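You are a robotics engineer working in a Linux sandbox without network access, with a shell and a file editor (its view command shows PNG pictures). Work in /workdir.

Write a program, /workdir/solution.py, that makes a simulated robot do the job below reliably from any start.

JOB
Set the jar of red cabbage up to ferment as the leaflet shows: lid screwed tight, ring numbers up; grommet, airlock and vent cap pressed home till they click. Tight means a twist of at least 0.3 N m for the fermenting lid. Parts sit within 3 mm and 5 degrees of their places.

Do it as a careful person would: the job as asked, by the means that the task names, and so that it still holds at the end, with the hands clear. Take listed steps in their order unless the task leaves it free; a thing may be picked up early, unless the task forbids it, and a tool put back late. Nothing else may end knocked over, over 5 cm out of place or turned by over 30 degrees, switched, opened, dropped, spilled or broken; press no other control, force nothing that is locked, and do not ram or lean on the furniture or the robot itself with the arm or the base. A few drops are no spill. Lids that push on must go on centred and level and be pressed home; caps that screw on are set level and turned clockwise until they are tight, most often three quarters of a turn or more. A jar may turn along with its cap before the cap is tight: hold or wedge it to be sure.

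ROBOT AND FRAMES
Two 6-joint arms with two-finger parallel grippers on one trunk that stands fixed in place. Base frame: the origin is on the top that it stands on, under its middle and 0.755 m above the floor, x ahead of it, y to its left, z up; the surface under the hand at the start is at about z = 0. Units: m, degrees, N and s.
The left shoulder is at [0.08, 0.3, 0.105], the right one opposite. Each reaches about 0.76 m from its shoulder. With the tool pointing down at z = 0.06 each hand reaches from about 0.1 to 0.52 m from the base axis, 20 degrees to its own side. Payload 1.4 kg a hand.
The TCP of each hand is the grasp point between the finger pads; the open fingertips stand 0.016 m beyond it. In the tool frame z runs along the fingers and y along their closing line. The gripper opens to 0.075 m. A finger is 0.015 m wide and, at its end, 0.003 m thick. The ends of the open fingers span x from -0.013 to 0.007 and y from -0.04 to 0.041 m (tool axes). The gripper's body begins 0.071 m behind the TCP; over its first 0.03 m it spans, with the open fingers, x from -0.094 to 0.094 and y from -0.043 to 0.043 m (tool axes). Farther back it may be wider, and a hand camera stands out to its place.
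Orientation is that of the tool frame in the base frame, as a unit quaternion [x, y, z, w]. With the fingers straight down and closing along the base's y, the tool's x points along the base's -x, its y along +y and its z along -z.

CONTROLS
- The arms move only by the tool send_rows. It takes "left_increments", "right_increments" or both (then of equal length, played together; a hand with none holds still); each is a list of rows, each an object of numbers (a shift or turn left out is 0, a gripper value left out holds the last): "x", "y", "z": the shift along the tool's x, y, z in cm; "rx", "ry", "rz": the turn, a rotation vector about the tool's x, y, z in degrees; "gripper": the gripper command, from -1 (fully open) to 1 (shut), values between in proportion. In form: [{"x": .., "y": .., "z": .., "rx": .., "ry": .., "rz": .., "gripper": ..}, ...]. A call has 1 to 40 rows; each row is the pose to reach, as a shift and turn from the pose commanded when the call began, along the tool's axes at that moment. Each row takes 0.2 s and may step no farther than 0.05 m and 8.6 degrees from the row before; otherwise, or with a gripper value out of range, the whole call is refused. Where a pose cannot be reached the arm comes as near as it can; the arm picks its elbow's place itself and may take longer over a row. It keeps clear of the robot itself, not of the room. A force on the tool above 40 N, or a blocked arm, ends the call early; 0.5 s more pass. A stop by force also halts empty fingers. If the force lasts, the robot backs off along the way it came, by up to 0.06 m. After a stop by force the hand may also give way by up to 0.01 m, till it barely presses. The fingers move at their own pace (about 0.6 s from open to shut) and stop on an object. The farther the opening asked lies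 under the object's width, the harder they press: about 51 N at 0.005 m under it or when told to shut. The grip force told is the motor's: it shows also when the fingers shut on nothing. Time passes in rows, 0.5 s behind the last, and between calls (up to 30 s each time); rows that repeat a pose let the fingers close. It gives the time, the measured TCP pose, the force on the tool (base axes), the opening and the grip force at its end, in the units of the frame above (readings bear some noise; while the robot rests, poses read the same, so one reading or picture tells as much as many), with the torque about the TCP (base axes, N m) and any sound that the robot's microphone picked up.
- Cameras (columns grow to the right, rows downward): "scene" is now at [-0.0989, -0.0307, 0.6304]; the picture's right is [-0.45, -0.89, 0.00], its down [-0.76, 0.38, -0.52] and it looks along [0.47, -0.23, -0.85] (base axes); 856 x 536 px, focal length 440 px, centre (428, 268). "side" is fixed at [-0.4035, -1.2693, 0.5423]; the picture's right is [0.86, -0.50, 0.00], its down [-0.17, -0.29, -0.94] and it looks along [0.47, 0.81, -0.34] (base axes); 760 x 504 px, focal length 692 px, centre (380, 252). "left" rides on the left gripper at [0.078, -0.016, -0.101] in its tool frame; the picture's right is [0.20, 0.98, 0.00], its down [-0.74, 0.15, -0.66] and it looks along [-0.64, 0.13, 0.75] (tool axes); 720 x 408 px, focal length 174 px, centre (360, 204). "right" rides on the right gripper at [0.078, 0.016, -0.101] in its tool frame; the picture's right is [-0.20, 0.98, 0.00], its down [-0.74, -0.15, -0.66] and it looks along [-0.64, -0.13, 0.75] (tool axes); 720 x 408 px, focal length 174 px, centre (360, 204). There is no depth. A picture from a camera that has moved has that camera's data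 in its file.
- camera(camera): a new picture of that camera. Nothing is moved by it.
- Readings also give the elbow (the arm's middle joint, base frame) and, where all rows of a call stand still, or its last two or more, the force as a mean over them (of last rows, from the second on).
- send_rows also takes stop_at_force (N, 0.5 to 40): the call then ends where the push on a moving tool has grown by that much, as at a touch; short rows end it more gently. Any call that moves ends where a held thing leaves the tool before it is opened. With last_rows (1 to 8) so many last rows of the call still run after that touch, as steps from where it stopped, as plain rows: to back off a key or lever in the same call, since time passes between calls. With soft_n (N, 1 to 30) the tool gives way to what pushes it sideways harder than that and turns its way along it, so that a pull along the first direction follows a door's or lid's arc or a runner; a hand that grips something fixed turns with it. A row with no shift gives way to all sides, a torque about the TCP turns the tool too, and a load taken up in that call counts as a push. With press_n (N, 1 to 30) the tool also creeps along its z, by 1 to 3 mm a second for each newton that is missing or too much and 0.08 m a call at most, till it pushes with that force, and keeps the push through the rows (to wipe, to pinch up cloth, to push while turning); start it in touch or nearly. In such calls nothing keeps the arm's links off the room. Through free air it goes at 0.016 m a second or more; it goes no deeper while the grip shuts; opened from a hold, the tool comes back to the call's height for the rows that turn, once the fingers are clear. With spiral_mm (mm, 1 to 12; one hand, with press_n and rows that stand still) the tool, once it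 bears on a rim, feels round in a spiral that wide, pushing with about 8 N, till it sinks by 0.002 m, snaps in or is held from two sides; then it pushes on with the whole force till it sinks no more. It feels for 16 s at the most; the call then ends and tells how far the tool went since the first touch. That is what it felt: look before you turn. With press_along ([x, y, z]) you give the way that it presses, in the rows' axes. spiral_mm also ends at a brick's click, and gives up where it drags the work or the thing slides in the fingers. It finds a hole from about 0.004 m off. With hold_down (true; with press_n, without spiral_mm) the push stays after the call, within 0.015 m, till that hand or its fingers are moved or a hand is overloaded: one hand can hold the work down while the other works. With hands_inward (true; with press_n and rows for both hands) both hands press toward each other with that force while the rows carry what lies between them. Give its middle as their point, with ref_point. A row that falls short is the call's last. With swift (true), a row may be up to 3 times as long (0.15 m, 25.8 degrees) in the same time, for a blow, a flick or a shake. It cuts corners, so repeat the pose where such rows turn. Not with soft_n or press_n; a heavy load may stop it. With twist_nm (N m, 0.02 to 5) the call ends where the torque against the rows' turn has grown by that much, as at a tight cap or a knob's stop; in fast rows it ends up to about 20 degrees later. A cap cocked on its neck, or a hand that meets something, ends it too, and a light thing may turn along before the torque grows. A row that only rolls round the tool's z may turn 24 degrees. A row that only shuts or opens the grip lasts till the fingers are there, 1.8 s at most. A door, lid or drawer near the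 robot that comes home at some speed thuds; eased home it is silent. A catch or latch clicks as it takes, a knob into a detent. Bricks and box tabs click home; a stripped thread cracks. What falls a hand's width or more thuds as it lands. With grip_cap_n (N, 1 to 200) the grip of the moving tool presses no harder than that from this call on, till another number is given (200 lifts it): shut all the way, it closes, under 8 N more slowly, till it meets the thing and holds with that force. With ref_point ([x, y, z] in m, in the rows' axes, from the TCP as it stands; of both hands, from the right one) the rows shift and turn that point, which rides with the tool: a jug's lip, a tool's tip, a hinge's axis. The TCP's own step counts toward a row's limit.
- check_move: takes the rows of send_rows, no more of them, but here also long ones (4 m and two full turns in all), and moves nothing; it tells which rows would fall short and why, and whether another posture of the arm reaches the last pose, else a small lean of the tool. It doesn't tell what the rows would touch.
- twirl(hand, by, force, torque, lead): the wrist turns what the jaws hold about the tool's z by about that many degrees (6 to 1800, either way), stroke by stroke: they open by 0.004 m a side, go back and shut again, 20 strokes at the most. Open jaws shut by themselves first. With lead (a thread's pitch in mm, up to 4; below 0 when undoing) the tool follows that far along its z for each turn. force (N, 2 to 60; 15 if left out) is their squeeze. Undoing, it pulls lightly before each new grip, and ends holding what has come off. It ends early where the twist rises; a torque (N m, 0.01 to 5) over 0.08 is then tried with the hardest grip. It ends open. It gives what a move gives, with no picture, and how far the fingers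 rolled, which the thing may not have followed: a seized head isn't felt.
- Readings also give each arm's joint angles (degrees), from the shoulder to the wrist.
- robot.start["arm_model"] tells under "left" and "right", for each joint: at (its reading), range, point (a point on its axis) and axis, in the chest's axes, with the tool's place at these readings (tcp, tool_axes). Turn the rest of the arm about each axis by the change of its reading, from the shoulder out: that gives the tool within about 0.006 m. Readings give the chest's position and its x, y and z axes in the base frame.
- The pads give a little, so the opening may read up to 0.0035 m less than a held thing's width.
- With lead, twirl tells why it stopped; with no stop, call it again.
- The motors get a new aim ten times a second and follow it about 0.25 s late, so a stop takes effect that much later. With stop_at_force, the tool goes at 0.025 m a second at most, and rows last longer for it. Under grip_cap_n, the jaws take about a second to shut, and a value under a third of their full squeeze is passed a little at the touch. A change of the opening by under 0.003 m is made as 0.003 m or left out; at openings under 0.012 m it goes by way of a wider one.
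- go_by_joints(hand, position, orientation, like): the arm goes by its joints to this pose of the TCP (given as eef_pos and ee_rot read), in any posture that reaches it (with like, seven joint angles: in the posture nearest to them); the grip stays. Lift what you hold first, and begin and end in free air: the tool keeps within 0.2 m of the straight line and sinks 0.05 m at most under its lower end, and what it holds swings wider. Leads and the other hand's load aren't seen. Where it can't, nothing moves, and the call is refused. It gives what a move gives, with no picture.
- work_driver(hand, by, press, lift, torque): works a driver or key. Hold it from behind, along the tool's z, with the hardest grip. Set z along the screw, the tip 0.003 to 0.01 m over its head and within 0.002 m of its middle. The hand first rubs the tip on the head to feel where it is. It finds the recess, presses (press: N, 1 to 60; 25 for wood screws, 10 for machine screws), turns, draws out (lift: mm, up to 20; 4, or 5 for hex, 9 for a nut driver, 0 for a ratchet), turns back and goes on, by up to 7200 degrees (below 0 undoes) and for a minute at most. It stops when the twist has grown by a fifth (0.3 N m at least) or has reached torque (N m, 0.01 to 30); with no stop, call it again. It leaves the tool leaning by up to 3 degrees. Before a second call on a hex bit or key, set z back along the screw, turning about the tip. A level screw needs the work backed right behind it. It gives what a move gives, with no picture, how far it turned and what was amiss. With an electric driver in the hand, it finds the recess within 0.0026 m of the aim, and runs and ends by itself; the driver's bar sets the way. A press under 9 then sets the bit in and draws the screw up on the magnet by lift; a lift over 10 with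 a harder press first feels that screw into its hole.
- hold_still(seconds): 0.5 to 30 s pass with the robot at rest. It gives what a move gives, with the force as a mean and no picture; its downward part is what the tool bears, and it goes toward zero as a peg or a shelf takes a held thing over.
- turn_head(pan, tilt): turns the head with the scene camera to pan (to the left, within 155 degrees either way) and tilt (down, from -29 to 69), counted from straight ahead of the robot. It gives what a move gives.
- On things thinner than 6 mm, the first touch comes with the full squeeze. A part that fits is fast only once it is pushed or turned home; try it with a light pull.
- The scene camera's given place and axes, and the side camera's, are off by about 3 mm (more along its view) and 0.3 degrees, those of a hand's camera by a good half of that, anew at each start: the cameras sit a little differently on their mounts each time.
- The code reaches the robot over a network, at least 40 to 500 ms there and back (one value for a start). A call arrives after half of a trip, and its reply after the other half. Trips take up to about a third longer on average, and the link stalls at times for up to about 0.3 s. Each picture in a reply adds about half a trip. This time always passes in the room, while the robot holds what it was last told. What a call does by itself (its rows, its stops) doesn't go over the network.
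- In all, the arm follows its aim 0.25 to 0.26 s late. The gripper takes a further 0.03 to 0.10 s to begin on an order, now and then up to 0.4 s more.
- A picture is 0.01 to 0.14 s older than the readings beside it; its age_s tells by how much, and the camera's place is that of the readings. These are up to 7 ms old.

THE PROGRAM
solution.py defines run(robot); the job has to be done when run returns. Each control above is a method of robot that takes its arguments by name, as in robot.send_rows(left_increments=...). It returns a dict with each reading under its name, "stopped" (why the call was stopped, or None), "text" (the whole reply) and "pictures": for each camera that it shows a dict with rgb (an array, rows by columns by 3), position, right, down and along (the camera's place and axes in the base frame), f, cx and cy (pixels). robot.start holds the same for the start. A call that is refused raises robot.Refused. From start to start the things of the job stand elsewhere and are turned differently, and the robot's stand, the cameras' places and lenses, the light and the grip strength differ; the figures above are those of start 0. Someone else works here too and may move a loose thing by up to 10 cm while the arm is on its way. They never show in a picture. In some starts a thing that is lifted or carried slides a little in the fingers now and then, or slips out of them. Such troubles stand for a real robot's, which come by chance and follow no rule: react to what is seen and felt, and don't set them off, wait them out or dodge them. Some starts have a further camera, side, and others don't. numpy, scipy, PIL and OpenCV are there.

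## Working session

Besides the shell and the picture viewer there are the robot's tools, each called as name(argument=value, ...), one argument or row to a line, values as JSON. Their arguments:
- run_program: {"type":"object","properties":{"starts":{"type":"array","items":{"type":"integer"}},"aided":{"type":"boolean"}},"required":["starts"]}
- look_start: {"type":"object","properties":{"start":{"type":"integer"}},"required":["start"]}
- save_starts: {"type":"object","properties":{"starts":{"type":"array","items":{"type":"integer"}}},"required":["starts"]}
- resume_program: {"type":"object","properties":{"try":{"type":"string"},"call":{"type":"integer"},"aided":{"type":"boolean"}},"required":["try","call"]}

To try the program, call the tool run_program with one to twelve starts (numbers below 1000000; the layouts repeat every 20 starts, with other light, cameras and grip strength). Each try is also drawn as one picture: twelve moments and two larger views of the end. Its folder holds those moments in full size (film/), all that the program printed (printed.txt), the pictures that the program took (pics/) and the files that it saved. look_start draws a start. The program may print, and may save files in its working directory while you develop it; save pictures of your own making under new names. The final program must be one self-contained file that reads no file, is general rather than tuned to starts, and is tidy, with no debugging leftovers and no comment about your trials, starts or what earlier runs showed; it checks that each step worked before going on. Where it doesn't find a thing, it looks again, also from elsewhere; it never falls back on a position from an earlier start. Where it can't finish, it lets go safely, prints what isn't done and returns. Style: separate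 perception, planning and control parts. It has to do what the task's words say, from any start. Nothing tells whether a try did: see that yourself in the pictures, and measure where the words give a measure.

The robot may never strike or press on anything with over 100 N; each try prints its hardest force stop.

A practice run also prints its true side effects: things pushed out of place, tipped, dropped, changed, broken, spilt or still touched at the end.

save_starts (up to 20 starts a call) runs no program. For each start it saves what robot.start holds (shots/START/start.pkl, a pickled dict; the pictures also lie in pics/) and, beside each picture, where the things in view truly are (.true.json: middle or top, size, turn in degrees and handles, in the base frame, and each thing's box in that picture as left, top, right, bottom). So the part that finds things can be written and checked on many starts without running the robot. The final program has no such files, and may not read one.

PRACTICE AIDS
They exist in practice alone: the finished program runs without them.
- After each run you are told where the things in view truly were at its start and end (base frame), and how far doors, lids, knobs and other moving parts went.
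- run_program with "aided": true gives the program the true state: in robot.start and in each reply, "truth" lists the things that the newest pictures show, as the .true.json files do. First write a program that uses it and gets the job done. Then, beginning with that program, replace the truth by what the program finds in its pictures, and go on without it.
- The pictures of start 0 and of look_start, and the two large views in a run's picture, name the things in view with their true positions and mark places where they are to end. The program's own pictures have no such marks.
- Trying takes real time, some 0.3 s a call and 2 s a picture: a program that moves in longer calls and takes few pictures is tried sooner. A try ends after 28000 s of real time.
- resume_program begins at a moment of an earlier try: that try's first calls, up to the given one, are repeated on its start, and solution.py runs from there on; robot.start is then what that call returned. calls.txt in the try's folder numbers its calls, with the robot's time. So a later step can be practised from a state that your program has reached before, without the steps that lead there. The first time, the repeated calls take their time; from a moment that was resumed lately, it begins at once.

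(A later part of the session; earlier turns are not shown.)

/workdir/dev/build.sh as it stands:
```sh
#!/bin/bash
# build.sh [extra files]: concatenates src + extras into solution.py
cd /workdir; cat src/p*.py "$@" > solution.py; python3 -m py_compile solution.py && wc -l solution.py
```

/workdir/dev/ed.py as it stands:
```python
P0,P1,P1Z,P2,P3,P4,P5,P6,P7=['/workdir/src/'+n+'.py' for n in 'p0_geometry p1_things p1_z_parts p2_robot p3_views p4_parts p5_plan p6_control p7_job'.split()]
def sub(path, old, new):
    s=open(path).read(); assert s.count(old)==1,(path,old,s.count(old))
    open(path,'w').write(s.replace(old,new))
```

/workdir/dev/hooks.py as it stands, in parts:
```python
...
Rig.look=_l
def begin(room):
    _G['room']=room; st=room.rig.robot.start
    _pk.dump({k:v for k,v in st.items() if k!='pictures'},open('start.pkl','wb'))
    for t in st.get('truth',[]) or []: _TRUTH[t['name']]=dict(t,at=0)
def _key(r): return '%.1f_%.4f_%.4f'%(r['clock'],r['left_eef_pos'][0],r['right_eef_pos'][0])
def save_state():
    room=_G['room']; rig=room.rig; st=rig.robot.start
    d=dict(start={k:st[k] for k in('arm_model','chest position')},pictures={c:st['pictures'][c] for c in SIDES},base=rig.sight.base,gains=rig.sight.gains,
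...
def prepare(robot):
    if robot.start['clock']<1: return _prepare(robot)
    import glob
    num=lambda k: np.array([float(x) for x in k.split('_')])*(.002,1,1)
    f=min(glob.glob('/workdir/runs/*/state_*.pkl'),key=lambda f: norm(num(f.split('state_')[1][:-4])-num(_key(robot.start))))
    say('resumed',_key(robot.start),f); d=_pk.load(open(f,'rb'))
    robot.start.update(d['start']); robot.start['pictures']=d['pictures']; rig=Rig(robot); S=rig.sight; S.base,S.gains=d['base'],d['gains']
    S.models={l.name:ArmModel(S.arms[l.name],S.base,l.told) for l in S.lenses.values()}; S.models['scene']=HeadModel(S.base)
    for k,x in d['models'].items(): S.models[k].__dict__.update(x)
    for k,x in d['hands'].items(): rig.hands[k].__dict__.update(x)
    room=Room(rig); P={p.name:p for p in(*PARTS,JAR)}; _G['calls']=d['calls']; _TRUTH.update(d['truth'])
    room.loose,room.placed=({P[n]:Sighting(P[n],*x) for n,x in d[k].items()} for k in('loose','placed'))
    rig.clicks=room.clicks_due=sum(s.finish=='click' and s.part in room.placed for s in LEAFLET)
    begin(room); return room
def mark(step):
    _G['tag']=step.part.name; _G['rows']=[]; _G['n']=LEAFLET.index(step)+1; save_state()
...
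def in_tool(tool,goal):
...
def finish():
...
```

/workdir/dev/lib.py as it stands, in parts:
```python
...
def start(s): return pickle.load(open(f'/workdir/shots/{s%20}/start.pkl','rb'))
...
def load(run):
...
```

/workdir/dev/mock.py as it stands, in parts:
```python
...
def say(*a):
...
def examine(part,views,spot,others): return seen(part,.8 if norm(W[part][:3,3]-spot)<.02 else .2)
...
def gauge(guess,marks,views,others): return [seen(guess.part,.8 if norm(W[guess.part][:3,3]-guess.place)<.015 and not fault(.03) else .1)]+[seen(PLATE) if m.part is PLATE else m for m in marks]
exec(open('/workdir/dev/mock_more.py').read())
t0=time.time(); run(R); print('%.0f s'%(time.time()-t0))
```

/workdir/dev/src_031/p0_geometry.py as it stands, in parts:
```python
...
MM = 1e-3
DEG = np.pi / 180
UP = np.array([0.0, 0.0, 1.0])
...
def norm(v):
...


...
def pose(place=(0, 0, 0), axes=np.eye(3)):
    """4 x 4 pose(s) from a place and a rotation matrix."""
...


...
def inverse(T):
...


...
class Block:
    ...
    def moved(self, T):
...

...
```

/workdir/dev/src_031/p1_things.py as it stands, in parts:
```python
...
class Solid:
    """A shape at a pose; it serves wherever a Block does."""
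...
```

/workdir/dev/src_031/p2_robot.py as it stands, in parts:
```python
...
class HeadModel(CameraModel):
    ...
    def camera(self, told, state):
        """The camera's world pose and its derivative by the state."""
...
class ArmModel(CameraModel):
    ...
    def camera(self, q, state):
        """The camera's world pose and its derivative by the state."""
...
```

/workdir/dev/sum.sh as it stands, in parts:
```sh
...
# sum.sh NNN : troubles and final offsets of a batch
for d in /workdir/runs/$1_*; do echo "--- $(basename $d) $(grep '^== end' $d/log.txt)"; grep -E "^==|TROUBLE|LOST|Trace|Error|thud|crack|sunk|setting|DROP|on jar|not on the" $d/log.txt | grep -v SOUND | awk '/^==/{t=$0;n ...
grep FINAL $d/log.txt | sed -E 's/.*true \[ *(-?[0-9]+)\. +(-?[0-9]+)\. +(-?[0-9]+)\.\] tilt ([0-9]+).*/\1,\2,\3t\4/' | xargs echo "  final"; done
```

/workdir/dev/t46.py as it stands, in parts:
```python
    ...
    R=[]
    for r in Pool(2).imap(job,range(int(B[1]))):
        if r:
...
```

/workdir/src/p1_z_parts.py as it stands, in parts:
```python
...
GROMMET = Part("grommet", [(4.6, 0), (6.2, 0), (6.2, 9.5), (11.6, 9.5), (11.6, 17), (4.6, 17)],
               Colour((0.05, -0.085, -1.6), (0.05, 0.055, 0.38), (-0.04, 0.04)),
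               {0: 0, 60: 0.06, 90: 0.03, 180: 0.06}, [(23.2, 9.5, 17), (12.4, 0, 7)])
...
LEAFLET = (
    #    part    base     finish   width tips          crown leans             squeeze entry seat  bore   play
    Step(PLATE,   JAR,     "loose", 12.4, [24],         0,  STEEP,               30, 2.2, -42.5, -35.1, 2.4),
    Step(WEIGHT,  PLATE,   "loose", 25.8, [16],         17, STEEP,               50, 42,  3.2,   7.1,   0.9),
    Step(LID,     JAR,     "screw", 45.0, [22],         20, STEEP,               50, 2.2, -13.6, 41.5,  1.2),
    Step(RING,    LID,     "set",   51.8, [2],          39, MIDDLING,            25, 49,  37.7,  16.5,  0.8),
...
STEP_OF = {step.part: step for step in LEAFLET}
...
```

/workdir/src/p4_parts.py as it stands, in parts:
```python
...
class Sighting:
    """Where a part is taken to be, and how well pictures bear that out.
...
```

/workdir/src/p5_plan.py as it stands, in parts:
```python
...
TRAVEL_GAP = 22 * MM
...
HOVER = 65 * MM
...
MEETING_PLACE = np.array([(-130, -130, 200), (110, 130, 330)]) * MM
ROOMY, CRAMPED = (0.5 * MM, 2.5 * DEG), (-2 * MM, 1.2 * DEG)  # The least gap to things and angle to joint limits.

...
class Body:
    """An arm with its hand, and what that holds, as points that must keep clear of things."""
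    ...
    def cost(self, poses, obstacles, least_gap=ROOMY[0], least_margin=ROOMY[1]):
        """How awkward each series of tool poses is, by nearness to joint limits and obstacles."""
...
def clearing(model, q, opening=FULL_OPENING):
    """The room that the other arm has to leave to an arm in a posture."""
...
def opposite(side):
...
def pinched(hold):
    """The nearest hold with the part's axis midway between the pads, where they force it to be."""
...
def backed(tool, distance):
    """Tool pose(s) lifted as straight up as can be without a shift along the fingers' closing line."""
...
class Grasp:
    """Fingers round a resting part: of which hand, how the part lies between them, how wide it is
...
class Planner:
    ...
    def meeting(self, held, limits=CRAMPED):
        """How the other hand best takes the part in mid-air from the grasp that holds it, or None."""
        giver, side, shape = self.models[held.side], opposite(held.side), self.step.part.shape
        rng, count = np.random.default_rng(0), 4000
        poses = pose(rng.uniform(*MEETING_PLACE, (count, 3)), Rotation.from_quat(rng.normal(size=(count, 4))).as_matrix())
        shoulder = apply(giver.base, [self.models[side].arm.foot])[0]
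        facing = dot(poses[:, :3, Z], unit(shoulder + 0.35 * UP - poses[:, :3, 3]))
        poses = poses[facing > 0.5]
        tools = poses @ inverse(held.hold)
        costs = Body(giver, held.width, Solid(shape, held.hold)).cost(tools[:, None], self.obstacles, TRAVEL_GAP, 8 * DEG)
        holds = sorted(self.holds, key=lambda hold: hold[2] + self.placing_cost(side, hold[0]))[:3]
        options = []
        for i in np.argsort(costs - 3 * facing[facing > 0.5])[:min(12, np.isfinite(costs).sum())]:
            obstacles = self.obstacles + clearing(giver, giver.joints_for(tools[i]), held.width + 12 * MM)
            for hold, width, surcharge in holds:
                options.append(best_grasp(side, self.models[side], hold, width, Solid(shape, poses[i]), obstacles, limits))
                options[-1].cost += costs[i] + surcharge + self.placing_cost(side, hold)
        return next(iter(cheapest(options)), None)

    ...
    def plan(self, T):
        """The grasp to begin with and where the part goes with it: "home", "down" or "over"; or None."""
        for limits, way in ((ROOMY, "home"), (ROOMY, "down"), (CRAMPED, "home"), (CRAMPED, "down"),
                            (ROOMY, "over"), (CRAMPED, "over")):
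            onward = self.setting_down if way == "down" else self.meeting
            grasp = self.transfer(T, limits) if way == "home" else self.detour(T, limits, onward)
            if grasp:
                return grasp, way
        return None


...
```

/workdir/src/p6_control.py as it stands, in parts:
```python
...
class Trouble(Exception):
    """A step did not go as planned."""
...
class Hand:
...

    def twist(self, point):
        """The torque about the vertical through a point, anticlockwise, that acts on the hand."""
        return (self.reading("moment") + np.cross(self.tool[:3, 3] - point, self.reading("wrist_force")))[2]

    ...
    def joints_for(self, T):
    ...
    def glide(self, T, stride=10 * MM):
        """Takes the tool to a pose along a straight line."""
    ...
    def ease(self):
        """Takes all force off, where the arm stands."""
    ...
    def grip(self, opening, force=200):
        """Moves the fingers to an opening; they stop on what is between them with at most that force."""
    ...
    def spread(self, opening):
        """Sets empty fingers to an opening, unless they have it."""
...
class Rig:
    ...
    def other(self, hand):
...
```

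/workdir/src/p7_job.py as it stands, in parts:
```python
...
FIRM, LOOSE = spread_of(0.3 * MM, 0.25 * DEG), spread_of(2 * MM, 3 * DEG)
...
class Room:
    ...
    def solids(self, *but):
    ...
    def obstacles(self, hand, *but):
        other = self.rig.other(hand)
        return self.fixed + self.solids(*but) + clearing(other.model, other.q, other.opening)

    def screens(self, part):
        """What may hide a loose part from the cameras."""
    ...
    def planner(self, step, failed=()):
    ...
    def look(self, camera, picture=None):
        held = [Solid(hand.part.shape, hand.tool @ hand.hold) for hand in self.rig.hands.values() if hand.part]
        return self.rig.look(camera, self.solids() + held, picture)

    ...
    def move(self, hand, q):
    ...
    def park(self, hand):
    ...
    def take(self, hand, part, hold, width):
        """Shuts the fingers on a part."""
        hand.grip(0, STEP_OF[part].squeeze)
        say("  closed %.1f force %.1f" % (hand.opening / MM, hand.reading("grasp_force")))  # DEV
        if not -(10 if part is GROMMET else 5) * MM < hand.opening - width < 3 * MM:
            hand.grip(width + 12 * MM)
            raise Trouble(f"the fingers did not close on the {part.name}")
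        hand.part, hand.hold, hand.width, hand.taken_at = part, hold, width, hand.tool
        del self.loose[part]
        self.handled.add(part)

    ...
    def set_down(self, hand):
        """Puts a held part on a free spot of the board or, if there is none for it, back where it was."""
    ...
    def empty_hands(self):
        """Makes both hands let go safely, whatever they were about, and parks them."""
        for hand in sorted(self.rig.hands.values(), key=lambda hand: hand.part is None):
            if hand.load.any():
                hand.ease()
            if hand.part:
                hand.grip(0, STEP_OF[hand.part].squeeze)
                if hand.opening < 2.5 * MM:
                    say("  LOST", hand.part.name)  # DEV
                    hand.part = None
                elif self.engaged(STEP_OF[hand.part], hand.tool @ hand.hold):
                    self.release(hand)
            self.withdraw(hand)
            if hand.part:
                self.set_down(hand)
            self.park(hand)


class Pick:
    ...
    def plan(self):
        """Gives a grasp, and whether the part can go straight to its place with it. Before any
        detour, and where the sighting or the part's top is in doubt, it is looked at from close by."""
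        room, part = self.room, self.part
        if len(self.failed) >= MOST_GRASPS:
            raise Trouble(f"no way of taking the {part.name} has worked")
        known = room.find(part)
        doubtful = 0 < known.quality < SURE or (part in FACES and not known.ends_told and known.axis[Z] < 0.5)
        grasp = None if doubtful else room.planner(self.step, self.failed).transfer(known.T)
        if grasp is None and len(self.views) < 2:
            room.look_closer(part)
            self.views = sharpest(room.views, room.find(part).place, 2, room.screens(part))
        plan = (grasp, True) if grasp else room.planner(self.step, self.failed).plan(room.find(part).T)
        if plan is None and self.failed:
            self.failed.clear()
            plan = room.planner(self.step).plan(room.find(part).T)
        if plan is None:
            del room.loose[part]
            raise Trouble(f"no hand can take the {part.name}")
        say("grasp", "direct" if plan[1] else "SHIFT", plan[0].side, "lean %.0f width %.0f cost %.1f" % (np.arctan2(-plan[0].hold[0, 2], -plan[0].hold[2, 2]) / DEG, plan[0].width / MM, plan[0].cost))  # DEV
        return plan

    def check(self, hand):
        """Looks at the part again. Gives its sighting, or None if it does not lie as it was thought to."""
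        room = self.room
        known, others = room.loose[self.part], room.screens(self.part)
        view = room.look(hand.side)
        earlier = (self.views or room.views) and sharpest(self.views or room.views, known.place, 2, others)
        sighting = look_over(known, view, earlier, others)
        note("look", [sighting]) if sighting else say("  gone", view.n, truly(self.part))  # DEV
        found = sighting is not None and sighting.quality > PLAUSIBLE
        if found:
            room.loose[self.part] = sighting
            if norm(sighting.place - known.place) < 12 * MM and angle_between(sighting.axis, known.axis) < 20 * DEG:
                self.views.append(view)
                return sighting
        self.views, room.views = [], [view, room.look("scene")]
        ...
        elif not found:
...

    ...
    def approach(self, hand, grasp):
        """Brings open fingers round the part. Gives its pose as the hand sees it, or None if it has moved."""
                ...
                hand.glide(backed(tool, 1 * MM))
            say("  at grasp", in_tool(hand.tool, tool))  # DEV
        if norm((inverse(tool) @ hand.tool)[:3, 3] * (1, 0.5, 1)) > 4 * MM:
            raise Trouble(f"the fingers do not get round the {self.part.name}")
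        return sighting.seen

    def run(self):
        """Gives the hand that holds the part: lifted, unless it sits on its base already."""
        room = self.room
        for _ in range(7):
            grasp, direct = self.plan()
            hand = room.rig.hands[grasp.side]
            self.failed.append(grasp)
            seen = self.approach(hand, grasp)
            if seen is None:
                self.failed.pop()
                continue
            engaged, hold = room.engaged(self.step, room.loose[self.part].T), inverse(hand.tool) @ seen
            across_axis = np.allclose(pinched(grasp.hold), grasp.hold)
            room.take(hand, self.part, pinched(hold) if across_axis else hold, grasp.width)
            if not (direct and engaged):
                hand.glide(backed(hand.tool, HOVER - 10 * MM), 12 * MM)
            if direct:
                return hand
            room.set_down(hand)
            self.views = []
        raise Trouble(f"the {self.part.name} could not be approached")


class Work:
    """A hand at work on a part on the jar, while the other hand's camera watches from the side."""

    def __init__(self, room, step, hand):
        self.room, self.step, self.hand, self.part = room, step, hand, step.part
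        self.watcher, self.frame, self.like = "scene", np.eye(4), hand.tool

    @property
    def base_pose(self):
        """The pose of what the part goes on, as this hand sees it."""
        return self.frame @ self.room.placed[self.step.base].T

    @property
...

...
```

```bash
cd /workdir && cat > /tmp/e1.py <<'EOF'
import sys; sys.path.insert(0,'/workdir/dev')
from ed import *
sub(P7,'''        other = self.rig.other(hand)
        return self.fixed + self.solids(*but) + clearing(other.model, other.q, other.opening)
''','''        other = self.rig.other(hand)
        held = [other.carried] if other.part and other.part not in but else []
        return self.fixed + self.solids(*but) + held + clearing(other.model, other.q, other.opening)
''')
sub(P7,'''        held = [Solid(hand.part.shape, hand.tool @ hand.hold) for hand in self.rig.hands.values() if hand.part]
''','''        held = [hand.carried for hand in self.rig.hands.values() if hand.part]
''')
sub(P6,'''    def twist(self, point):''','''    @property
    def carried(self):
        return Solid(self.part.shape, self.tool @ self.hold)

    def twist(self, point):''')
sub(P7,'''        if not -(10 if part is GROMMET else 5) * MM < hand.opening - width < 3 * MM:
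''','''        if not max(width - (10 if part is GROMMET else 5) * MM, width / 3) < hand.opening < width + 3 * MM:
''')
sub(P7,'''        for hand in sorted(self.rig.hands.values(), key=lambda hand: hand.part is None):
            if hand.load.any():
                hand.ease()
            if hand.part:
                hand.grip(0, STEP_OF[hand.part].squeeze)
                if hand.opening < 2.5 * MM:
''','''        for hand in sorted(self.rig.hands.values(), key=lambda hand: hand.part is None):
            if hand.load.any():
                hand.ease()
            if hand.part:
                hand.grip(0, STEP_OF[hand.part].squeeze)
                if hand.opening < min(2.5 * MM, hand.width / 3):
''')
sub(P7,'''        """Gives a grasp, and whether the part can go straight to its place with it. Before any
        detour, and where the sighting or the part's top is in doubt, it is looked at from close by."""''',
'''        """Gives a grasp and where the part goes with it. Before any detour, and where the sighting
        or the part's top is in doubt, it is looked at from close by."""''')
sub(P7,'''plan = (grasp, True) if grasp''','''plan = (grasp, "home") if grasp''')
sub(P7,'''"direct" if plan[1] else "SHIFT", ''','''{"home": "direct", "down": "SHIFT", "over": "OVER"}[plan[1]], ''')
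sub(P7,'''        room = self.room
        room.park(room.rig.other(hand))
        hand.spread(grasp.opening)
        room.move(hand, hand.joints_for(backed(grasp.tool, HOVER)))
        sighting = self.check(hand)''','''        room = self.room
        hand.spread(grasp.opening)
        room.move(hand, hand.joints_for(backed(grasp.tool, HOVER)))
        sighting = self.check(hand)''')
sub(P7,'''            say("  at grasp", in_tool(hand.tool, tool))  # DEV
        if norm((inverse(tool) @ hand.tool)[:3, 3] * (1, 0.5, 1)) > 4 * MM:
            raise Trouble(f"the fingers do not get round the {self.part.name}")
        return sighting.seen

    def run(self):
        """Gives the hand that holds the part: lifted, unless it sits on its base already."""
        room = self.room
        for _ in range(7):
            grasp, direct = self.plan()
            hand = room.rig.hands[grasp.side]
            self.failed.append(grasp)
            seen = self.approach(hand, grasp)
            if seen is None:
                self.failed.pop()
                continue
            engaged, hold = room.engaged(self.step, room.loose[self.part].T), inverse(hand.tool) @ seen
            across_axis = np.allclose(pinched(grasp.hold), grasp.hold)
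            room.take(hand, self.part, pinched(hold) if across_axis else hold, grasp.width)
            if not (direct and engaged):
                hand.glide(backed(hand.tool, HOVER - 10 * MM), 12 * MM)
            if direct:
                return hand
            room.set_down(hand)
''','''            say("  at grasp", in_tool(hand.tool, tool))  # DEV
            if norm((inverse(tool) @ hand.tool)[:3, 3] * (1, 0.5, 1)) > (4 if last else 12) * MM:
                raise Trouble(f"the fingers do not get round the {self.part.name}")
        return sighting.seen

    def seize(self, grasp):
        """Takes hold of the part. Gives the hand, or None if the part has moved."""
        hand = self.room.rig.hands[grasp.side]
        self.failed.append(grasp)
        seen = self.approach(hand, grasp)
        if seen is None:
            self.failed.pop()
            return None
        hold, across_axis = inverse(hand.tool) @ seen, np.allclose(pinched(grasp.hold), grasp.hold)
        self.room.take(hand, self.part, pinched(hold) if across_axis else hold, grasp.width)
        return hand

    def hand_over(self, giver):
        """Has the other hand take the part in mid-air, and gives that hand."""
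        room, part, taker = self.room, self.part, None
        grasp = room.planner(self.step).meeting(Grasp(giver.side, giver.hold, giver.width))
        if grasp is None:
            raise Trouble(f"the hands find no place to pass the {part.name}")
        say("  meeting at", (grasp.tool @ grasp.hold)[:3, 3] / MM, (grasp.tool @ grasp.hold)[:3, 2], "cost", grasp.cost)  # DEV
        room.move(giver, giver.joints_for(grasp.tool @ grasp.hold @ inverse(giver.hold)))
        room.views, self.views = [], [room.look(giver.side)]
        room.loose[part] = Sighting(part, giver.carried.T, LOOSE)
        try:
            for _ in range(3):
                taker = taker or (part in room.loose and self.seize(grasp))
        finally:
            room.loose.pop(part, None)
        if not taker:
            raise Trouble(f"the {part.name} could not be passed to the other hand")
        giver.part = None
        giver.grip(giver.width + 12 * MM)
        giver.glide(giver.tool @ pose(-40 * MM * UP))
        return taker

    def run(self):
        """Gives the hand that holds the part: lifted, unless it sits on its base already."""
        room = self.room
        for _ in range(7):
            grasp, way = self.plan()
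            engaged = room.engaged(self.step, room.loose[self.part].T)
            room.park(room.rig.hands[opposite(grasp.side)])
            hand = self.seize(grasp)
            if hand is None:
                continue
            if not (way == "home" and engaged):
                hand.glide(backed(hand.tool, HOVER - 10 * MM), 12 * MM)
            if way != "down":
                return hand if way == "home" else self.hand_over(hand)
            room.set_down(hand)
''')
EOF
python3 /tmp/e1.py && grep -n "engaged" src/p7_job.py | head -30; cat dev/mock.py dev/mock_more.py
```

```text
221:    def engaged(self, step, T):
222:        return step.engaged(self.placed[step.base].T, T)
234:                elif self.engaged(STEP_OF[hand.part], hand.tool @ hand.hold):
372:            engaged = room.engaged(self.step, room.loose[self.part].T)
377:            if not (way == "home" and engaged):
433:        aiming = self.step.base is PLATE and not room.engaged(self.step, inverse(self.frame) @ guess.T)
513:        if not room.engaged(step, sighting.T):
534:    def engaged(self):
535:        return self.step.engaged(self.base_pose, self.hand.tool @ self.hand.hold)
541:        untouched = untouched or (self.step.finish == "drop" and self.engaged)
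615:            if self.engaged:
724:        if self.engaged:
776:        engaged = room.engaged(step, known.T)
777:        if engaged and step.finish == "drop" and known.place[Z] < home(self.part)[Z, 3] + 4 * MM:
779:        if not (engaged and step.finish in ("click", "set")):
"""dry run of the job's logic: python3 dev/mock.py layout fault_rate seed [v]"""
import sys,glob,pickle,json,time
exec(''.join(open(f).read() for f in sorted(glob.glob('/workdir/src/p*.py'))))
np.set_printoptions(linewidth=200,precision=1,suppress=True)
L,RATE,SEED=int(sys.argv[1]),float(sys.argv[2]),int(sys.argv[3]); V=len(sys.argv)>4; rng=np.random.default_rng(SEED)
def say(*a):
    if V or str(a[0]).startswith(('TROUBLE','FAULT','==','  setting','  LOST')): print(*a,flush=True)
note=begin=lambda *a:None
tell=lambda s:np.round(s.place/MM); truly=lambda p:str(np.round(W[p][:3,3]/MM)); in_tool=lambda a,b:''
def mark(step): say('==',step.part.name,'calls',R.n); R.step=step
def finish(): print('END calls',R.n,np.array([norm((W[p]-home(p))[:3,3])/MM for p in STEP_OF]),'turn %.0f'%(R.turn/DEG),'snapped',len(R.snapped),'min gap %.0f'%(R.gap/MM))
st=pickle.load(open(f'/workdir/shots/{L}/start.pkl','rb'))
t={t['name']:t for c in('side','left','right','scene') for f in glob.glob(f'/workdir/shots/{L}/pics/000_{c}.true.json') for t in json.load(open(f))['things']}
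b=np.array(t['fermenting board']['centre'])*(1,1,0)
def true_pose(t):
    c=np.array(t['centre'])-b; tilt=t['tilt']*DEG
    if tilt>1: return along_axis(c,np.r_[-np.sin(tilt)*np.array([np.cos(t['yaw']*DEG),np.sin(t['yaw']*DEG)]),np.cos(tilt)])
    be=np.abs(c[:2])-BOARD_HALF; return along_axis(c,UP*np.cos(tilt)+np.eye(3)[be.argmax()]*np.sign(c)*np.sin(tilt))
W={p:true_pose(t[p.name]) for p in PARTS}
FRICTION=FRICTION*1e-3; _ST=STIFFNESS
def fault(k): return rng.uniform()<RATE*k
def scatter(p):
    for _ in range(99):
        spot=np.r_[rng.uniform(-100,100),rng.uniform(-290,290),0]*MM
        if norm(spot)>.12 and all(norm((W[o][:3,3]-spot)[:2])>.07 for o in W if o is not p): break
    g=ways_to_rest(p,spot); W[p]=g[rng.integers(len(g))][0]
class Robot:
    class Refused(Exception): pass
    def __init__(s):
        s.start=st; s.r={k:v for k,v in st.items() if k!='pictures'}; s.n=0; s.held={}; s.turn=0; s.snapped=set(); s.gap=1; s.step=None
        s.cmd={h:pose(st[h+'_eef_pos'],Rotation.from_quat(st[h+'_ee_rot']).as_matrix()) for h in SIDES}
    def put(s,h,T):
        s.r=dict(s.r,**{h+'_eef_pos':T[:3,3].copy(),h+'_ee_rot':Rotation.from_matrix(T[:3,:3]).as_quat()},stopped=None,heard=None); s.n+=1
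    def camera(s,camera): s.n+=1; return {'pictures':{camera:st['pictures'][camera]}}
    def turn_head(s,**k): return s.r
    def go_by_joints(s,hand,position,orientation):
        s.cmd[hand]=pose(position,Rotation.from_quat(orientation).as_matrix()); s.put(hand,s.cmd[hand]); return s.r
    def send_rows(s,grip_cap_n=None,**k):
        (key,rows),=k.items(); h=key.split('_')[0]; hand=RIG.hands[h]; last=np.eye(4); assert 0<len(rows)<=40
        for r in rows:
            T=pose(np.array([r['x'],r['y'],r['z']])/100,spin(np.array([r['rx'],r['ry'],r['rz']])*DEG)); d=difference(T,last); last=T
            assert np.isfinite(T).all()
            if norm(d[:3])>.05 or norm(d[3:])>8.6*DEG: print('REFUSED',norm(d[:3]),norm(d[3:])/DEG); raise s.Refused('step')
        before=hand.tool; T=s.cmd[h]=s.cmd[h]@last; s.put(h,T); RIG.readings=s.r; g=rows[-1].get('gripper'); p=s.step and s.step.part
        if h in s.held:
            if g is None and fault(.01) and not s.step.engaged(home(s.step.base),W[p]): say('FAULT slide'); s.held[h]=s.held[h]@turn(Y,rng.normal()*10*DEG)@pose((0,0,-2*MM))
            W[p]=hand.tool@s.held[h]; o=s.step.offset(home(s.step.base),W[p])
            if norm(o[:2])<.012:
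                floor=s.step.seat+(np.clip(1-s.turn/(520*DEG),0,1)*6*MM if p is LID else 0) if not fault(.1) or s.step.engaged(home(s.step.base),before@s.held[h]) else s.step.entry
                if o[2]<floor: s.put(h,pose(UP*(floor-o[2]))@T); RIG.readings=s.r; W[p]=hand.tool@s.held[h]
                if p is LID and o[2]<-.004: s.turn-=difference(hand.tool,before)[5]; s.r[h+'_moment']=np.array([0,0,.13+max(0,s.turn-520*DEG)*2.5]); s.r[h+'_wrist_force']=np.zeros(3)
            elif g is None and fault(.03): say('FAULT slip'); del s.held[h]; scatter(p); s.r.update({'stopped':'left the tool',h+'_grip_width':0.0})
        if g is not None:
            w=(1-g)/2*.075
            if g<1 and s.held.pop(h,None) is not None and W[p][2,3]<.06: W[p]=settled(p,W[p])
            if g<1 and p is FLOAT and s.step.engaged(home(AIRLOCK),W[p]): W[p]=home(p)
            if g==1 and h in s.held: w=s.r[h+'_grip_width']
            elif g==1 and p and norm(W[p][:3,3]-hand.tool[:3,3])<.06 and not fault(.05):
                w=round((s.r[h+'_grip_width']-WIDTH[0])*0+WIDTH[0],4); s.held[h]=inverse(hand.tool)@W[p]
            s.r[h+'_grip_width']=w
        elif fault(.003): say('FAULT stop'); s.r['stopped']='force'; s.cmd[h]=hand.arm.forward(hand.q)
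        if hand.load.any() and getattr(s,'force',0)>18 and p not in s.snapped and not fault(.2): s.snapped.add(p); s.r['heard']='snap'
        if ROOM: s.gap=min(s.gap,hand.body.gaps(hand.q,[o for o in ROOM.obstacles(hand,p,s.step and s.step.base) if o is not BOARD and o is not JAR_WALL and o is not CABBAGE])[0,:-1].min())
        return s.r
R=Robot(); ROOM=None; WIDTH=[0]
_take=Room.take
def take(self,hand,part,hold,width): WIDTH[0]=width; return _take(self,hand,part,hold,width)
Room.take=take
_push=Work.push
def push(self,f): R.force=f; _push(self,f); R.force=0
Work.push=push
_follow=Hand.follow
def follow(self,*a,**k):
    global STIFFNESS
    STIFFNESS=_ST*1e6
    try: _follow(self,*a,**k)
    finally: STIFFNESS=_ST
Hand.follow=follow
_press=Hand.press
def press(self,q,point,force): self.follow(q[None],self.model.torques(q,point,force))
Hand.press=press
def anchor(self,picture):
    self.base=pose(-b); self.models={h:ArmModel(self.arms[h],self.base,self.lenses[h].told) for h in SIDES}; self.models['scene']=HeadModel(self.base); return True
Sight.anchor=anchor
_ri=Room.__init__
def ri(self,rig):
    global RIG,ROOM; _ri(self,rig); RIG,ROOM=rig,self
Room.__init__=ri
def view(self,name,picture,joints,openings,things=()):
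    v=View(name,picture); v.T,v.cov=self.models[name].predict(v.told if name=='scene' else joints[name]); v.fit=1; v.n=0; return v
Sight.view=view
def seen(p,q=.8,noise=.4):
    s=Sighting(p,nudged(W[p],rng.normal(size=6)*np.repeat([noise*MM,noise*DEG],3)),LOOSE); s.match=s.sharp=q; s.shown=2; s.ends_told=True; return s
def search(part,views,*a,**k): return None if fault(.2) else seen(part)
def look_over(known,view,earlier,others):
    if fault(.1) and W[known.part][2,3]<.06: say('FAULT moved'); scatter(known.part)
    return seen(known.part) if norm(W[known.part][:3,3]-known.place)<.02 else None
def examine(part,views,spot,others): return seen(part,.8 if norm(W[part][:3,3]-spot)<.02 else .2)
sunk_float=lambda views: W[FLOAT] if norm((W[FLOAT]-home(FLOAT))[:3,3])<.004 else None
def gauge(guess,marks,views,others): return [seen(guess.part,.8 if norm(W[guess.part][:3,3]-guess.place)<.015 and not fault(.03) else .1)]+[seen(PLATE) if m.part is PLATE else m for m in marks]
exec(open('/workdir/dev/mock_more.py').read())
t0=time.time(); run(R); print('%.0f s'%(time.time()-t0))
def search_jar(part,views,others): return seen(part) if W[part][2,3]>.07 else None
_s=search
def search(part,views,*a,**k): return None if W[part][2,3]>.07 else _s(part,views)
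```

```bash
cd /workdir && cat > /tmp/e2.py <<'EOF'
import sys; sys.path.insert(0,'/workdir/dev')
from ed import *
sub(P7,'''        room, part, taker = self.room, self.part, None
''','''        room, part = self.room, self.part
''')
sub(P7,'''                taker = taker or (part in room.loose and self.seize(grasp))
        finally:
            room.loose.pop(part, None)
        if not taker:
''','''                taker = self.seize(grasp)
                if part not in room.loose:
                    break
        finally:
            room.loose.pop(part, None)
        if taker is None:
''')
sub(P7,'''        giver.glide(giver.tool @ pose(-40 * MM * UP))
''','''        giver.glide(giver.tool @ DRAWN_BACK)
''')
sub(P7,'''            engaged = room.engaged(self.step, room.loose[self.part].T)
            room.park''','''            room.park''')
sub(P7,'''            if not (way == "home" and engaged):
''','''            if not (way == "home" and room.engaged(self.step, hand.carried.T)):
''')
sub(P7,'''self.engaged(STEP_OF[hand.part], hand.tool @ hand.hold)''','''self.engaged(STEP_OF[hand.part], hand.carried.T)''')
sub(P5,'''ROOMY, CRAMPED =''','''DRAWN_BACK = pose(-40 * MM * UP)
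ROOMY, CRAMPED =''')
sub(P5,'''        costs = Body(giver, held.width, Solid(shape, held.hold)).cost(tools[:, None], self.obstacles, TRAVEL_GAP, 8 * DEG)
''','''        ways = np.stack([tools, tools @ DRAWN_BACK], 1)
        costs = Body(giver, held.width, Solid(shape, held.hold)).cost(ways, self.obstacles, TRAVEL_GAP, 6 * DEG)
''')
sub('/workdir/dev/mock.py','def examine(part,views,spot,others):','def examine(part,views,spot,others,*a):')
EOF
python3 /tmp/e2.py; export OMP_NUM_THREADS=1 OPENBLAS_NUM_THREADS=1; (time python3 dev/t46.py dropped 160) > /tmp/dropped.txt 2>&1; cut -c1-230 /tmp/dropped.txt | tail -120
```

```text
Still running in the background as job /tmp/bash_jobs.1000/72eace87e3f4 (pid 12703).
```

```bash
cut -c1-230 /tmp/dropped.txt | tail -100
```

```text
shift2    1 L1  weight   [95. 42. 28.] t180: l 144 c54.1 o9 w66 -> [ 50. 260.] t90 r -48 c6.9 o18 -> [  70. -250.] t0 r  15 c2.4 o18 15s
over0    2 L2  lid      [-88. 280.  40.] t134: l-144 c11.5 o18 w3 OVER at [-43. -56. 276.] axis [-0.1 -1.   0.1] r  22 c8.0 o18 19s
over0    3 L3  ring     [ -96. -102.   17.] t180: l-156 c8.7 o18 w9 OVER at [-43. -56. 276.] axis [-0.1 -1.   0.1] r  18 c4.8 o18 15s
shift1    5 L5  airlock  [  84. -143.   50.] t180: r-132 c7.3 o18 w7 -> [  50. -200.] t90 r  75 c2.4 o18 13s
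shift1    6 L6  float    [-69. -86.  26.] t180: r-132 c18.3 o18 -> [ 60. 140.] t90 l -75 c6.5 o18 9s
shift1    7 L7  cap      [147. -27.  19.] t90: l -48 c9.6 o18 -> [-40. 200.] t90 l  44 c5.3 o18 3s
over0    8 L8  plate    [-105.   91.   29.] t124: l-180 c6.2 o18 w2 OVER at [-112.  108.  219.] axis [ 0.1 -0.7  0.7] r  22 c3.1 o18 15s
over0   10 L10 lid      [-24. 369.  28.] t135: l-144 c11.7 o18 w3 OVER at [-43. -56. 276.] axis [-0.1 -1.   0.1] r  22 c8.0 o18 13s
shift1   13 L13 airlock  [ 203. -179.   38.] t180: r-132 c7.4 o18 -> [ -70. -130.] t90 r  75 c2.4 o18 8s
over0   16 L16 plate    [  -6. -125.   30.] t126: r-180 c6.3 o18 w2 OVER at [ -99. -109.  234.] axis [0.2 0.5 0.8] l  22 c3.1 o18 17s
fail   17 L17 weight   [109. 192.  28.] t180: l-132 c50.6 o9 w66 -> [-40. 200.] t90 l  84 c49.4 o18 -> [-40. 200.] t90 l  84 c49.4 o18 -> [-40. 200.] t90 l  84 c49.4 o18 -> [-40. 200.] t90 71s
over0   18 L18 lid      [-71. 248.  37.] t180: l-168 c8.8 o18 w3 OVER at [-121.  -67.  280.] axis [-0.1 -1.   0.2] r  22 c5.7 o18 26s
over0   19 L19 ring     [  81. -154.   17.] t180: r-168 c7.9 o18 w9 OVER at [-123.  -31.  323.] axis [0.  1.  0.2] l  18 c4.1 o18 15s
shift1   20 L0  airlock  [ -26. -428.   38.] t180: r-132 c6.8 o18 -> [-40. 200.] t90 l  95 c2.4 o18 10s
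shift1   21 L1  float    [-109. -230.   26.] t0: r   0 c5.4 o18 -> [  10. -190.] t0 r  36 c2.5 o18 7s
over0   25 L5  lid      [ -1. 233.  40.] t135: r-180 c9.8 o18 w3 OVER at [-19.  71. 329.] axis [0.1 1.  0.2] l  30 c7.1 o18 59s
over0   26 L6  ring     [ -79. -289.   17.] t180: r-180 c9.5 o18 w9 OVER at [-91.  -4. 264.] axis [0.  1.  0.2] l  25 c4.8 o18 9s
shift1   28 L8  airlock  [-95. 145.  50.] t180: r-132 c7.5 o18 w7 -> [  10. -190.] t90 r  85 c2.6 o18 19s
shift1   29 L9  float    [ -67. -149.   26.] t180: r-132 c18.0 o18 -> [ 60. 140.] t90 l -75 c6.6 o18 8s
shift1   30 L10 cap      [-40. -95.  31.] t90: l -48 c10.6 o18 -> [-40. 200.] t90 l  44 c5.4 o18 4s
shift2   32 L12 weight   [166.  95.  33.] t90: l 132 c49.6 o9 w66 -> [   0. -260.] t90 r  48 c5.5 o18 -> [ -70. -130.] t0 l  15 c2.4 o18 23s
fail   34 L14 ring     [145.  -8.  26.] t90: l  84 c51.4 o18 -> [-40. 200.] t90 l  96 c48.3 o18 -> [  0. 150.] t90 l 108 c48.1 o18 -> [ 60. 140.] t90 l 120 c48.1 o18 -> [ 40. 200.] t90 50s
shift1   35 L15 grommet  [  29. -159.   21.] t180: r-132 c20.5 o18 w12 -> [ 60. 140.] t90 l -55 c7.4 o18 14s
shift1   36 L16 airlock  [  28. -248.   50.] t180: l-132 c7.6 o18 -> [-60. 140.] t90 l  75 c2.2 o18 8s
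shift1   37 L17 float    [ -2. -86.  22.] t90: r-180 c11.0 o18 w28 -> [  10. -190.] t90 r  95 c4.3 o18 4s
shift1   44 L4  float    [150. -62.  14.] t180: r-132 c19.3 o18 -> [ -70. -130.] t90 r  85 c4.4 o18 6s
shift1   45 L5  cap      [  44. -191.   31.] t90: r -48 c8.1 o18 -> [-40. 200.] t90 l  44 c5.9 o18 4s
over0   48 L8  lid      [-36. 223.  40.] t135: l-180 c8.0 o18 w3 OVER at [-127.  -19.  316.] axis [-0.1 -1.   0.2] r  15 c5.0 o18 33s
fail   49 L9  ring     [ -51. -111.   38.] t90: r 120 c49.0 o18 -> [  10. -190.] t90 r 120 c48.1 o18 -> [  10. -190.] t90 r 120 c48.1 o18 -> [  10. -190.] t90 r 120 c48.1 o18 -> [  10. -190.] t90 66s
shift1   53 L13 cap      [  23. -134.   31.] t90: r 108 c9.7 o18 -> [-40. 200.] t90 l  44 c5.1 o18 11s
fail   54 L14 plate    [-133.   79.   18.] t126: NONE 16s
fail   55 L15 weight   [106.   8.  28.] t180: l-132 c51.9 o9 w66 -> [-40. 200.] t90 l  84 c49.4 o18 -> [-40. 200.] t90 l  84 c49.4 o18 -> [-40. 200.] t90 l  84 c49.4 o18 -> [-40. 200.] t90 62s
over0   56 L16 lid      [ 60. 288.  40.] t135: l-144 c12.3 o18 w3 OVER at [-43. -56. 276.] axis [-0.1 -1.   0.1] r  22 c7.9 o18 13s
fail   57 L17 ring     [ -48. -111.   38.] t90: l 120 c49.1 o18 -> [ 60. 140.] t90 l 120 c48.1 o18 -> [ 60. 140.] t90 l 120 c48.1 o18 -> [ 60. 140.] t90 l 120 c48.1 o18 -> [ 60. 140.] t90 65s
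shift1   58 L18 grommet  [-106. -106.   21.] t180: r-132 c18.3 o18 w12 -> [ 60. 140.] t90 l -55 c7.5 o18 12s
shift1   59 L19 airlock  [ 73. -67.  50.] t180: r-132 c12.0 o18 -> [ 60. 140.] t90 l -65 c4.0 o18 8s
fail   60 L0  cap      [185.   3.  19.] t90: NONE 7s
over0   61 L1  plate    [-20. 176.  30.] t126: l-180 c6.3 o18 w2 OVER at [-112.  108.  219.] axis [ 0.1 -0.7  0.7] r  22 c3.1 o18 14s
over0   64 L4  ring     [ -31. -143.   17.] t180: r-168 c7.6 o18 w9 OVER at [-123.  -31.  323.] axis [0.  1.  0.2] l  18 c3.8 o18 14s
shift1   65 L5  grommet  [-82. -40.  21.] t180: r-132 c14.4 o18 w12 -> [ -70. -130.] t90 r  85 c5.5 o18 17s
shift1   66 L6  airlock  [  13. -101.   50.] t180: r 144 c8.9 o18 -> [  0. 150.] t90 l  85 c2.3 o18 14s
shift1   68 L8  cap      [ 115. -222.   31.] t90: r 108 c8.5 o18 -> [-40. 200.] t90 l  44 c5.1 o18 5s
over0   71 L11 lid      [-41. 162.  40.] t135: r-180 c9.1 o18 w3 OVER at [100.  52. 315.] axis [0.1 1.  0.2] l  22 c6.4 o18 47s
fail   72 L12 ring     [-66. -74.  38.] t90: r 132 c48.5 o18 -> [ -70. -130.] t90 r 120 c48.1 o18 -> [ -70. -130.] t90 r 120 c48.1 o18 -> [ -70. -130.] t90 r 120 c48.1 o18 -> [ -70. -130.] t90 52s
shift1   73 L13 grommet  [76. 24. 21.] t180: l-132 c16.5 o18 w12 -> [-40. 200.] t90 l  85 c5.4 o18 14s
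shift1   74 L14 airlock  [  38. -208.   50.] t180: l-132 c7.6 o18 -> [-40. 200.] t90 l  85 c2.3 o18 9s
shift1   75 L15 float    [ 140. -162.   14.] t180: r-132 c16.0 o18 -> [ 60. 140.] t90 r  95 c6.4 o18 8s
shift1   76 L16 cap      [ 73. -93.  31.] t90: r 108 c14.5 o18 -> [-40. 200.] t90 l  44 c5.4 o18 11s
shift1   80 L0  grommet  [78. 11. 22.] t60: l -96 c19.8 o9 -> [-40. 200.] t90 l  75 c5.5 o18 13s
shift1   82 L2  float    [-138.  -15.   14.] t180: r-132 c18.7 o18 -> [ 60. 140.] t90 l -65 c6.5 o18 22s
shift1   83 L3  cap      [ -43. -162.   31.] t90: l -48 c9.6 o18 -> [-40. 200.] t90 l  44 c5.3 o18 4s
over0   84 L4  plate    [-14. 127.  30.] t126: l-180 c7.2 o18 w2 OVER at [-76. -12. 273.] axis [ 0.  -0.5  0.9] r  30 c3.8 o18 17s
shift1   85 L5  weight   [ 53. 151.  45.] t90: l -48 c7.5 o18 -> [ 70. 260.] t0 l  22 c2.8 o18 4s
```

```bash
cd /workdir && kill -- -$(cat /tmp/bash_jobs.1000/72eace87e3f4/pid); grep -E "^fail" /tmp/dropped.txt | cut -c1-100; cat > /tmp/e3.py <<'EOF'
import sys; sys.path.insert(0,'/workdir/dev')
from ed import *
sub(P5,'''        """The grasp to begin with and where the part goes with it: "home", "down" or "over"; or None."""
''','''        """The grasp to begin with and where the part goes with it: "home", "down" or "over"; or None.
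        Putting it down where no hand can take it home from is the last resort."""
        last_resort = None
''')
sub(P5,'''            if grasp:
                return grasp, way
        return None
''','''            if grasp and (way != "down" or grasp.cost < self.DETOUR + 2):
                return grasp, way
            last_resort = last_resort or (grasp and (grasp, way))
        return last_resort
''')
sub('/workdir/dev/t46.py',"range(int(B[1])))","(range(int(B[1])) if ',' not in B[1] else [int(x) for x in B[1].split(',') if x]))")
EOF
python3 /tmp/e3.py; export OMP_NUM_THREADS=1 OPENBLAS_NUM_THREADS=1; (time python3 dev/t46.py dropped 1,17,32,34,49,54,55,57,60,72) 2>&1 | cut -c1-230
```

```text
fail   17 L17 weight   [109. 192.  28.] t180: l-132 c50.6 o9 w66 -> [-40. 200.] t90 l  84 c49.4 o18 
fail   34 L14 ring     [145.  -8.  26.] t90: l  84 c51.4 o18 -> [-40. 200.] t90 l  96 c48.3 o18 -> [
fail   49 L9  ring     [ -51. -111.   38.] t90: r 120 c49.0 o18 -> [  10. -190.] t90 r 120 c48.1 o18
fail   54 L14 plate    [-133.   79.   18.] t126: NONE 16s
fail   55 L15 weight   [106.   8.  28.] t180: l-132 c51.9 o9 w66 -> [-40. 200.] t90 l  84 c49.4 o18 
fail   57 L17 ring     [ -48. -111.   38.] t90: l 120 c49.1 o18 -> [ 60. 140.] t90 l 120 c48.1 o18 -
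fail   60 L0  cap      [185.   3.  19.] t90: NONE 7s
fail   72 L12 ring     [-66. -74.  38.] t90: r 132 c48.5 o18 -> [ -70. -130.] t90 r 120 c48.1 o18 ->
over0    1 L1  weight   [95. 42. 28.] t180: l 156 c12.2 o9 w66 OVER at [-93.  64. 278.] axis [-0.1 -0.9  0.5] r  15 c5.3 o18 36s
over0   17 L17 weight   [109. 192.  28.] t180: l-156 c9.0 o9 w66 OVER at [-43. -56. 276.] axis [-0.1 -1.   0.1] r  15 c6.1 o18 22s
over0   32 L12 weight   [166.  95.  33.] t90: l 132 c8.3 o9 w66 OVER at [-77. -67. 325.] axis [-0.1 -0.8  0.6] r  30 c5.4 o18 37s
over2   34 L14 ring     [145.  -8.  26.] t90: l  84 c51.4 o18 -> [-40. 200.] t90 l  96 c48.3 o18 -> [  0. 150.] t90 l 132 c10.5 o18 OVER at [-77. -67. 325.] axis [-0.1 -0.8  0.6] r  32 c8.3 o18 154s
over0   49 L9  ring     [ -51. -111.   38.] t90: r 120 c10.9 o18 OVER at [-102.   44.  307.] axis [-0.2  0.7  0.7] l  18 c8.2 o18 37s
fail   54 L14 plate    [-133.   79.   18.] t126: NONE 14s
over0   55 L15 weight   [106.   8.  28.] t180: l-132 c9.8 o9 w66 OVER at [ 54.  41. 316.] axis [-0.6 -0.8  0.1] r  15 c5.5 o18 31s
shift1   57 L17 ring     [ -48. -111.   38.] t90: r  48 c10.4 o18 -> [-40. 200.] t0 l  25 c3.0 o18 20s
fail   60 L0  cap      [185.   3.  19.] t90: NONE 8s
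over0   72 L12 ring     [-66. -74.  38.] t90: r 132 c7.5 o18 OVER at [-54. -32. 264.] axis [-0.2  0.5  0.8] l  25 c5.3 o18 35s
press plate {'fail': 1}
stoneware weight {'over0': 4}
fermenting lid {}
day counter ring {'over2': 1, 'over0': 2, 'shift1': 1}
grommet {}
airlock {}
airlock float {}
vent cap {'fail': 1}

real	3m27.197s
user	6m35.010s
sys	0m0.408s
```

```bash
cd /workdir && grep -A1 -H "DROP" runs/031_*/log.txt | grep -v "^--" | sed 's/runs\///; s/\/log.txt//' | paste - - | sed -E 's/031_[0-9]+-//' | cut -c1-170; ls runs | tail -15
```

```text
031_start107:  DROP press plate from [-39. 139. 103.] resume at 33	031_start107-TROUBLE dropped on purpose true [-41. 140.  33.] tilt 0 
031_start107:  DROP fermenting lid from [ -0.  24. 192.] resume at 185	031_start107-TROUBLE dropped on purpose true [-10. 117.  37.] tilt 180 
031_start114:  DROP stoneware weight from [ 58. 212.  90.] resume at 73	031_start114-TROUBLE dropped on purpose true [ 58. 212.  28.] tilt 0 
031_start114:  DROP airlock float from [   8. -158.   84.] resume at 411	031_start114-TROUBLE dropped on purpose true [   8. -158.   26.] tilt 0 
031_start115:  DROP press plate from [-74. 206. 158.] resume at 34	031_start115-  key heard thud
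031_start115:  DROP stoneware weight from [ 74.  22. 192.] resume at 115	031_start115-TROUBLE dropped on purpose true [89. 21. 28.] tilt 0 
031_start115:  DROP fermenting lid from [ 21.  38. 189.] resume at 233	031_start115-TROUBLE dropped on purpose true [156. 154.  29.] tilt 135 
031_start118:  DROP fermenting lid from [  4. 244. 135.] resume at 110	031_start118-  key heard thud
031_start118:  DROP airlock from [ 117. -287.   81.] resume at 342	031_start118-TROUBLE dropped on purpose true [ 545. -369. -521.] tilt 99 
031_start119:  DROP press plate from [ -0.  -0. 182.] resume at 36	031_start119-TROUBLE dropped on purpose true [  0.   0. 113.] tilt 0 
031_start119:  DROP airlock float from [ 86.   1. 271.] resume at 443	031_start119-  key heard thud
031_start120:  DROP press plate from [  5.  18. 186.] resume at 33	031_start120-TROUBLE dropped on purpose true [  0.  -2. 113.] tilt 0 
031_start120:  DROP fermenting lid from [  5. 304.  55.] resume at 168	031_start120-TROUBLE dropped on purpose true [  5. 303.  37.] tilt 0 
031_start120:  DROP day counter ring from [  64. -105.  222.] resume at 308	031_start120-  key heard thud
031_start121:  DROP stoneware weight from [  6.   3. 155.] resume at 78	031_start121-TROUBLE dropped on purpose true [ -1.   0. 111.] tilt 0 
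031_start121:  DROP grommet from [ -1.  -1. 175.] resume at 275	031_start121-TROUBLE dropped on purpose true [  0.  -1. 172.] tilt 0 
031_start121:  DROP airlock from [135. -56. 179.] resume at 318	031_start121-  key heard thud
031_start122:  DROP airlock float from [-82.   1. 181.] resume at 380	031_start122-  key heard thud
031_start122:  DROP vent cap from [-20. -69. 198.] resume at 468	031_start122-  key heard thud
031_start124:  DROP press plate from [-43.  68. 182.] resume at 34	031_start124-TROUBLE dropped on purpose true [-87. 124.  29.] tilt 128 
031_start126:  DROP day counter ring from [ -52. -197.  106.] resume at 215	031_start126-TROUBLE dropped on purpose true [ -78. -169.   17.] tilt 0 
031_start126:  DROP grommet from [133. -85.  59.] resume at 289	031_start126-TROUBLE dropped on purpose true [ 164. -150.   10.] tilt 54 
031_start126:  DROP airlock float from [ -20. -210.   96.] resume at 427	031_start126-TROUBLE dropped on purpose true [ -23. -211.   26.] tilt 0 
031_start128:  DROP stoneware weight from [ 72.  37. 173.] resume at 72	031_start128-TROUBLE dropped on purpose true [131.  50.  22.] tilt 131 
031_start128:  DROP fermenting lid from [ 34. 109. 185.] resume at 198	031_start128-TROUBLE dropped on purpose true [ 26. 106.  51.] tilt 21 
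031_start130:  DROP press plate from [ -6.  14. 194.] resume at 34	031_start130-TROUBLE dropped on purpose true [  7. -12. 109.] tilt 128 
031_start130:  DROP grommet from [ 38. -27. 214.] resume at 495	031_start130-  key heard thud
031_start130:  DROP airlock from [-58. 148. 132.] resume at 626	031_start130-  key heard thud
031_start130:  DROP airlock float from [  66. -267.  100.] resume at 707	031_start130-TROUBLE dropped on purpose true [  65. -266.   26.] tilt 0 
029_start92
029_start96
030_start107
031_start107
031_start114
031_start115
031_start118
031_start119
031_start120
031_start121
031_start122
031_start124
031_start126
031_start128
031_start130
```

```bash
cd /workdir && cat > /tmp/e4.py <<'EOF'
import sys; sys.path.insert(0,'/workdir/dev')
from ed import *
sub('/workdir/dev/hooks.py','''    say('resumed',_key(robot.start),f); d=''','''    mid=globals().get('MID_STEP')
    if mid:
        bc=lambda tr: np.array(next(t['centre'] for t in tr if t['name']=='fermenting board'))
        here=bc(robot.camera(camera='scene')['truth'])
        run_=min(glob.glob('/workdir/runs/%s'%mid),key=lambda r: norm(bc(_pk.load(open(r+'/start.pkl','rb'))['truth'])-here))
        f=max((f for f in glob.glob(run_+'/state_*.pkl') if float(f.split('state_')[1].split('_')[0])<robot.start['clock']),key=lambda f: float(f.split('state_')[1].split('_')[0]))
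    say('resumed',_key(robot.start),f); d=''')
sub('/workdir/dev/hooks.py','''    begin(room); return room
''','''    begin(room)
    if mid:
        part=next(s.part for s in LEAFLET if s.part not in room.placed); room.handled.add(part); room.loose.pop(part,None)
        for h in rig.hands.values(): h.aim,h.way,h.load,h.lost=h.q+h.bias,np.zeros(6),np.zeros(6),True
        room.empty_hands()
    return room
''')
EOF
python3 /tmp/e4.py; cat > dev/e_mid.py <<'EOF'

MID_STEP='031_*'
_mark=mark
class _Stop(Exception): pass
def mark(step):
    _G['steps']=_G.get('steps',0)+1
    if _G['steps']>STOP_AFTER: _mark(step); finish(); raise _Stop()
    _mark(step)
STOP_AFTER=1
EOF
dev/build.sh dev/hooks.py dev/e_mid.py; for r in 107:183,192 124:32,40 115:231,240; do n=${r%%:*}; sed -n "${r##*:}p" runs/031_start$n/calls.txt | cut -c1-150; echo; done; head -3 runs/031_start107/calls.txt | cut -c1-200
```

```text
3108 solution.py
183 346.9 s send_rows
184 348.1 s send_rows
185 350.0 s send_rows
186 351.8 s send_rows
187 352.7 s go_by_joints
188 358.1 s send_rows
189 362.4 s send_rows
190 362.6 s camera
191 366.7 s send_rows
192 370.0 s send_rows

32 85.5 s send_rows
33 86.5 s send_rows
34 88.4 s send_rows
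35 90.1 s send_rows
36 91.2 s go_by_joints
37 95.2 s send_rows
38 99.7 s send_rows
39 99.9 s camera
40 103.9 s send_rows

231 445.6 s send_rows
232 446.6 s send_rows
233 448.3 s send_rows
234 450.5 s send_rows
235 451.3 s go_by_joints
236 455.9 s send_rows
237 460.5 s send_rows
238 460.6 s camera
239 464.9 s send_rows
240 472.1 s send_rows

1 2.1 s go_by_joints
2 3.3 s go_by_joints
3 5.9 s send_rows
```

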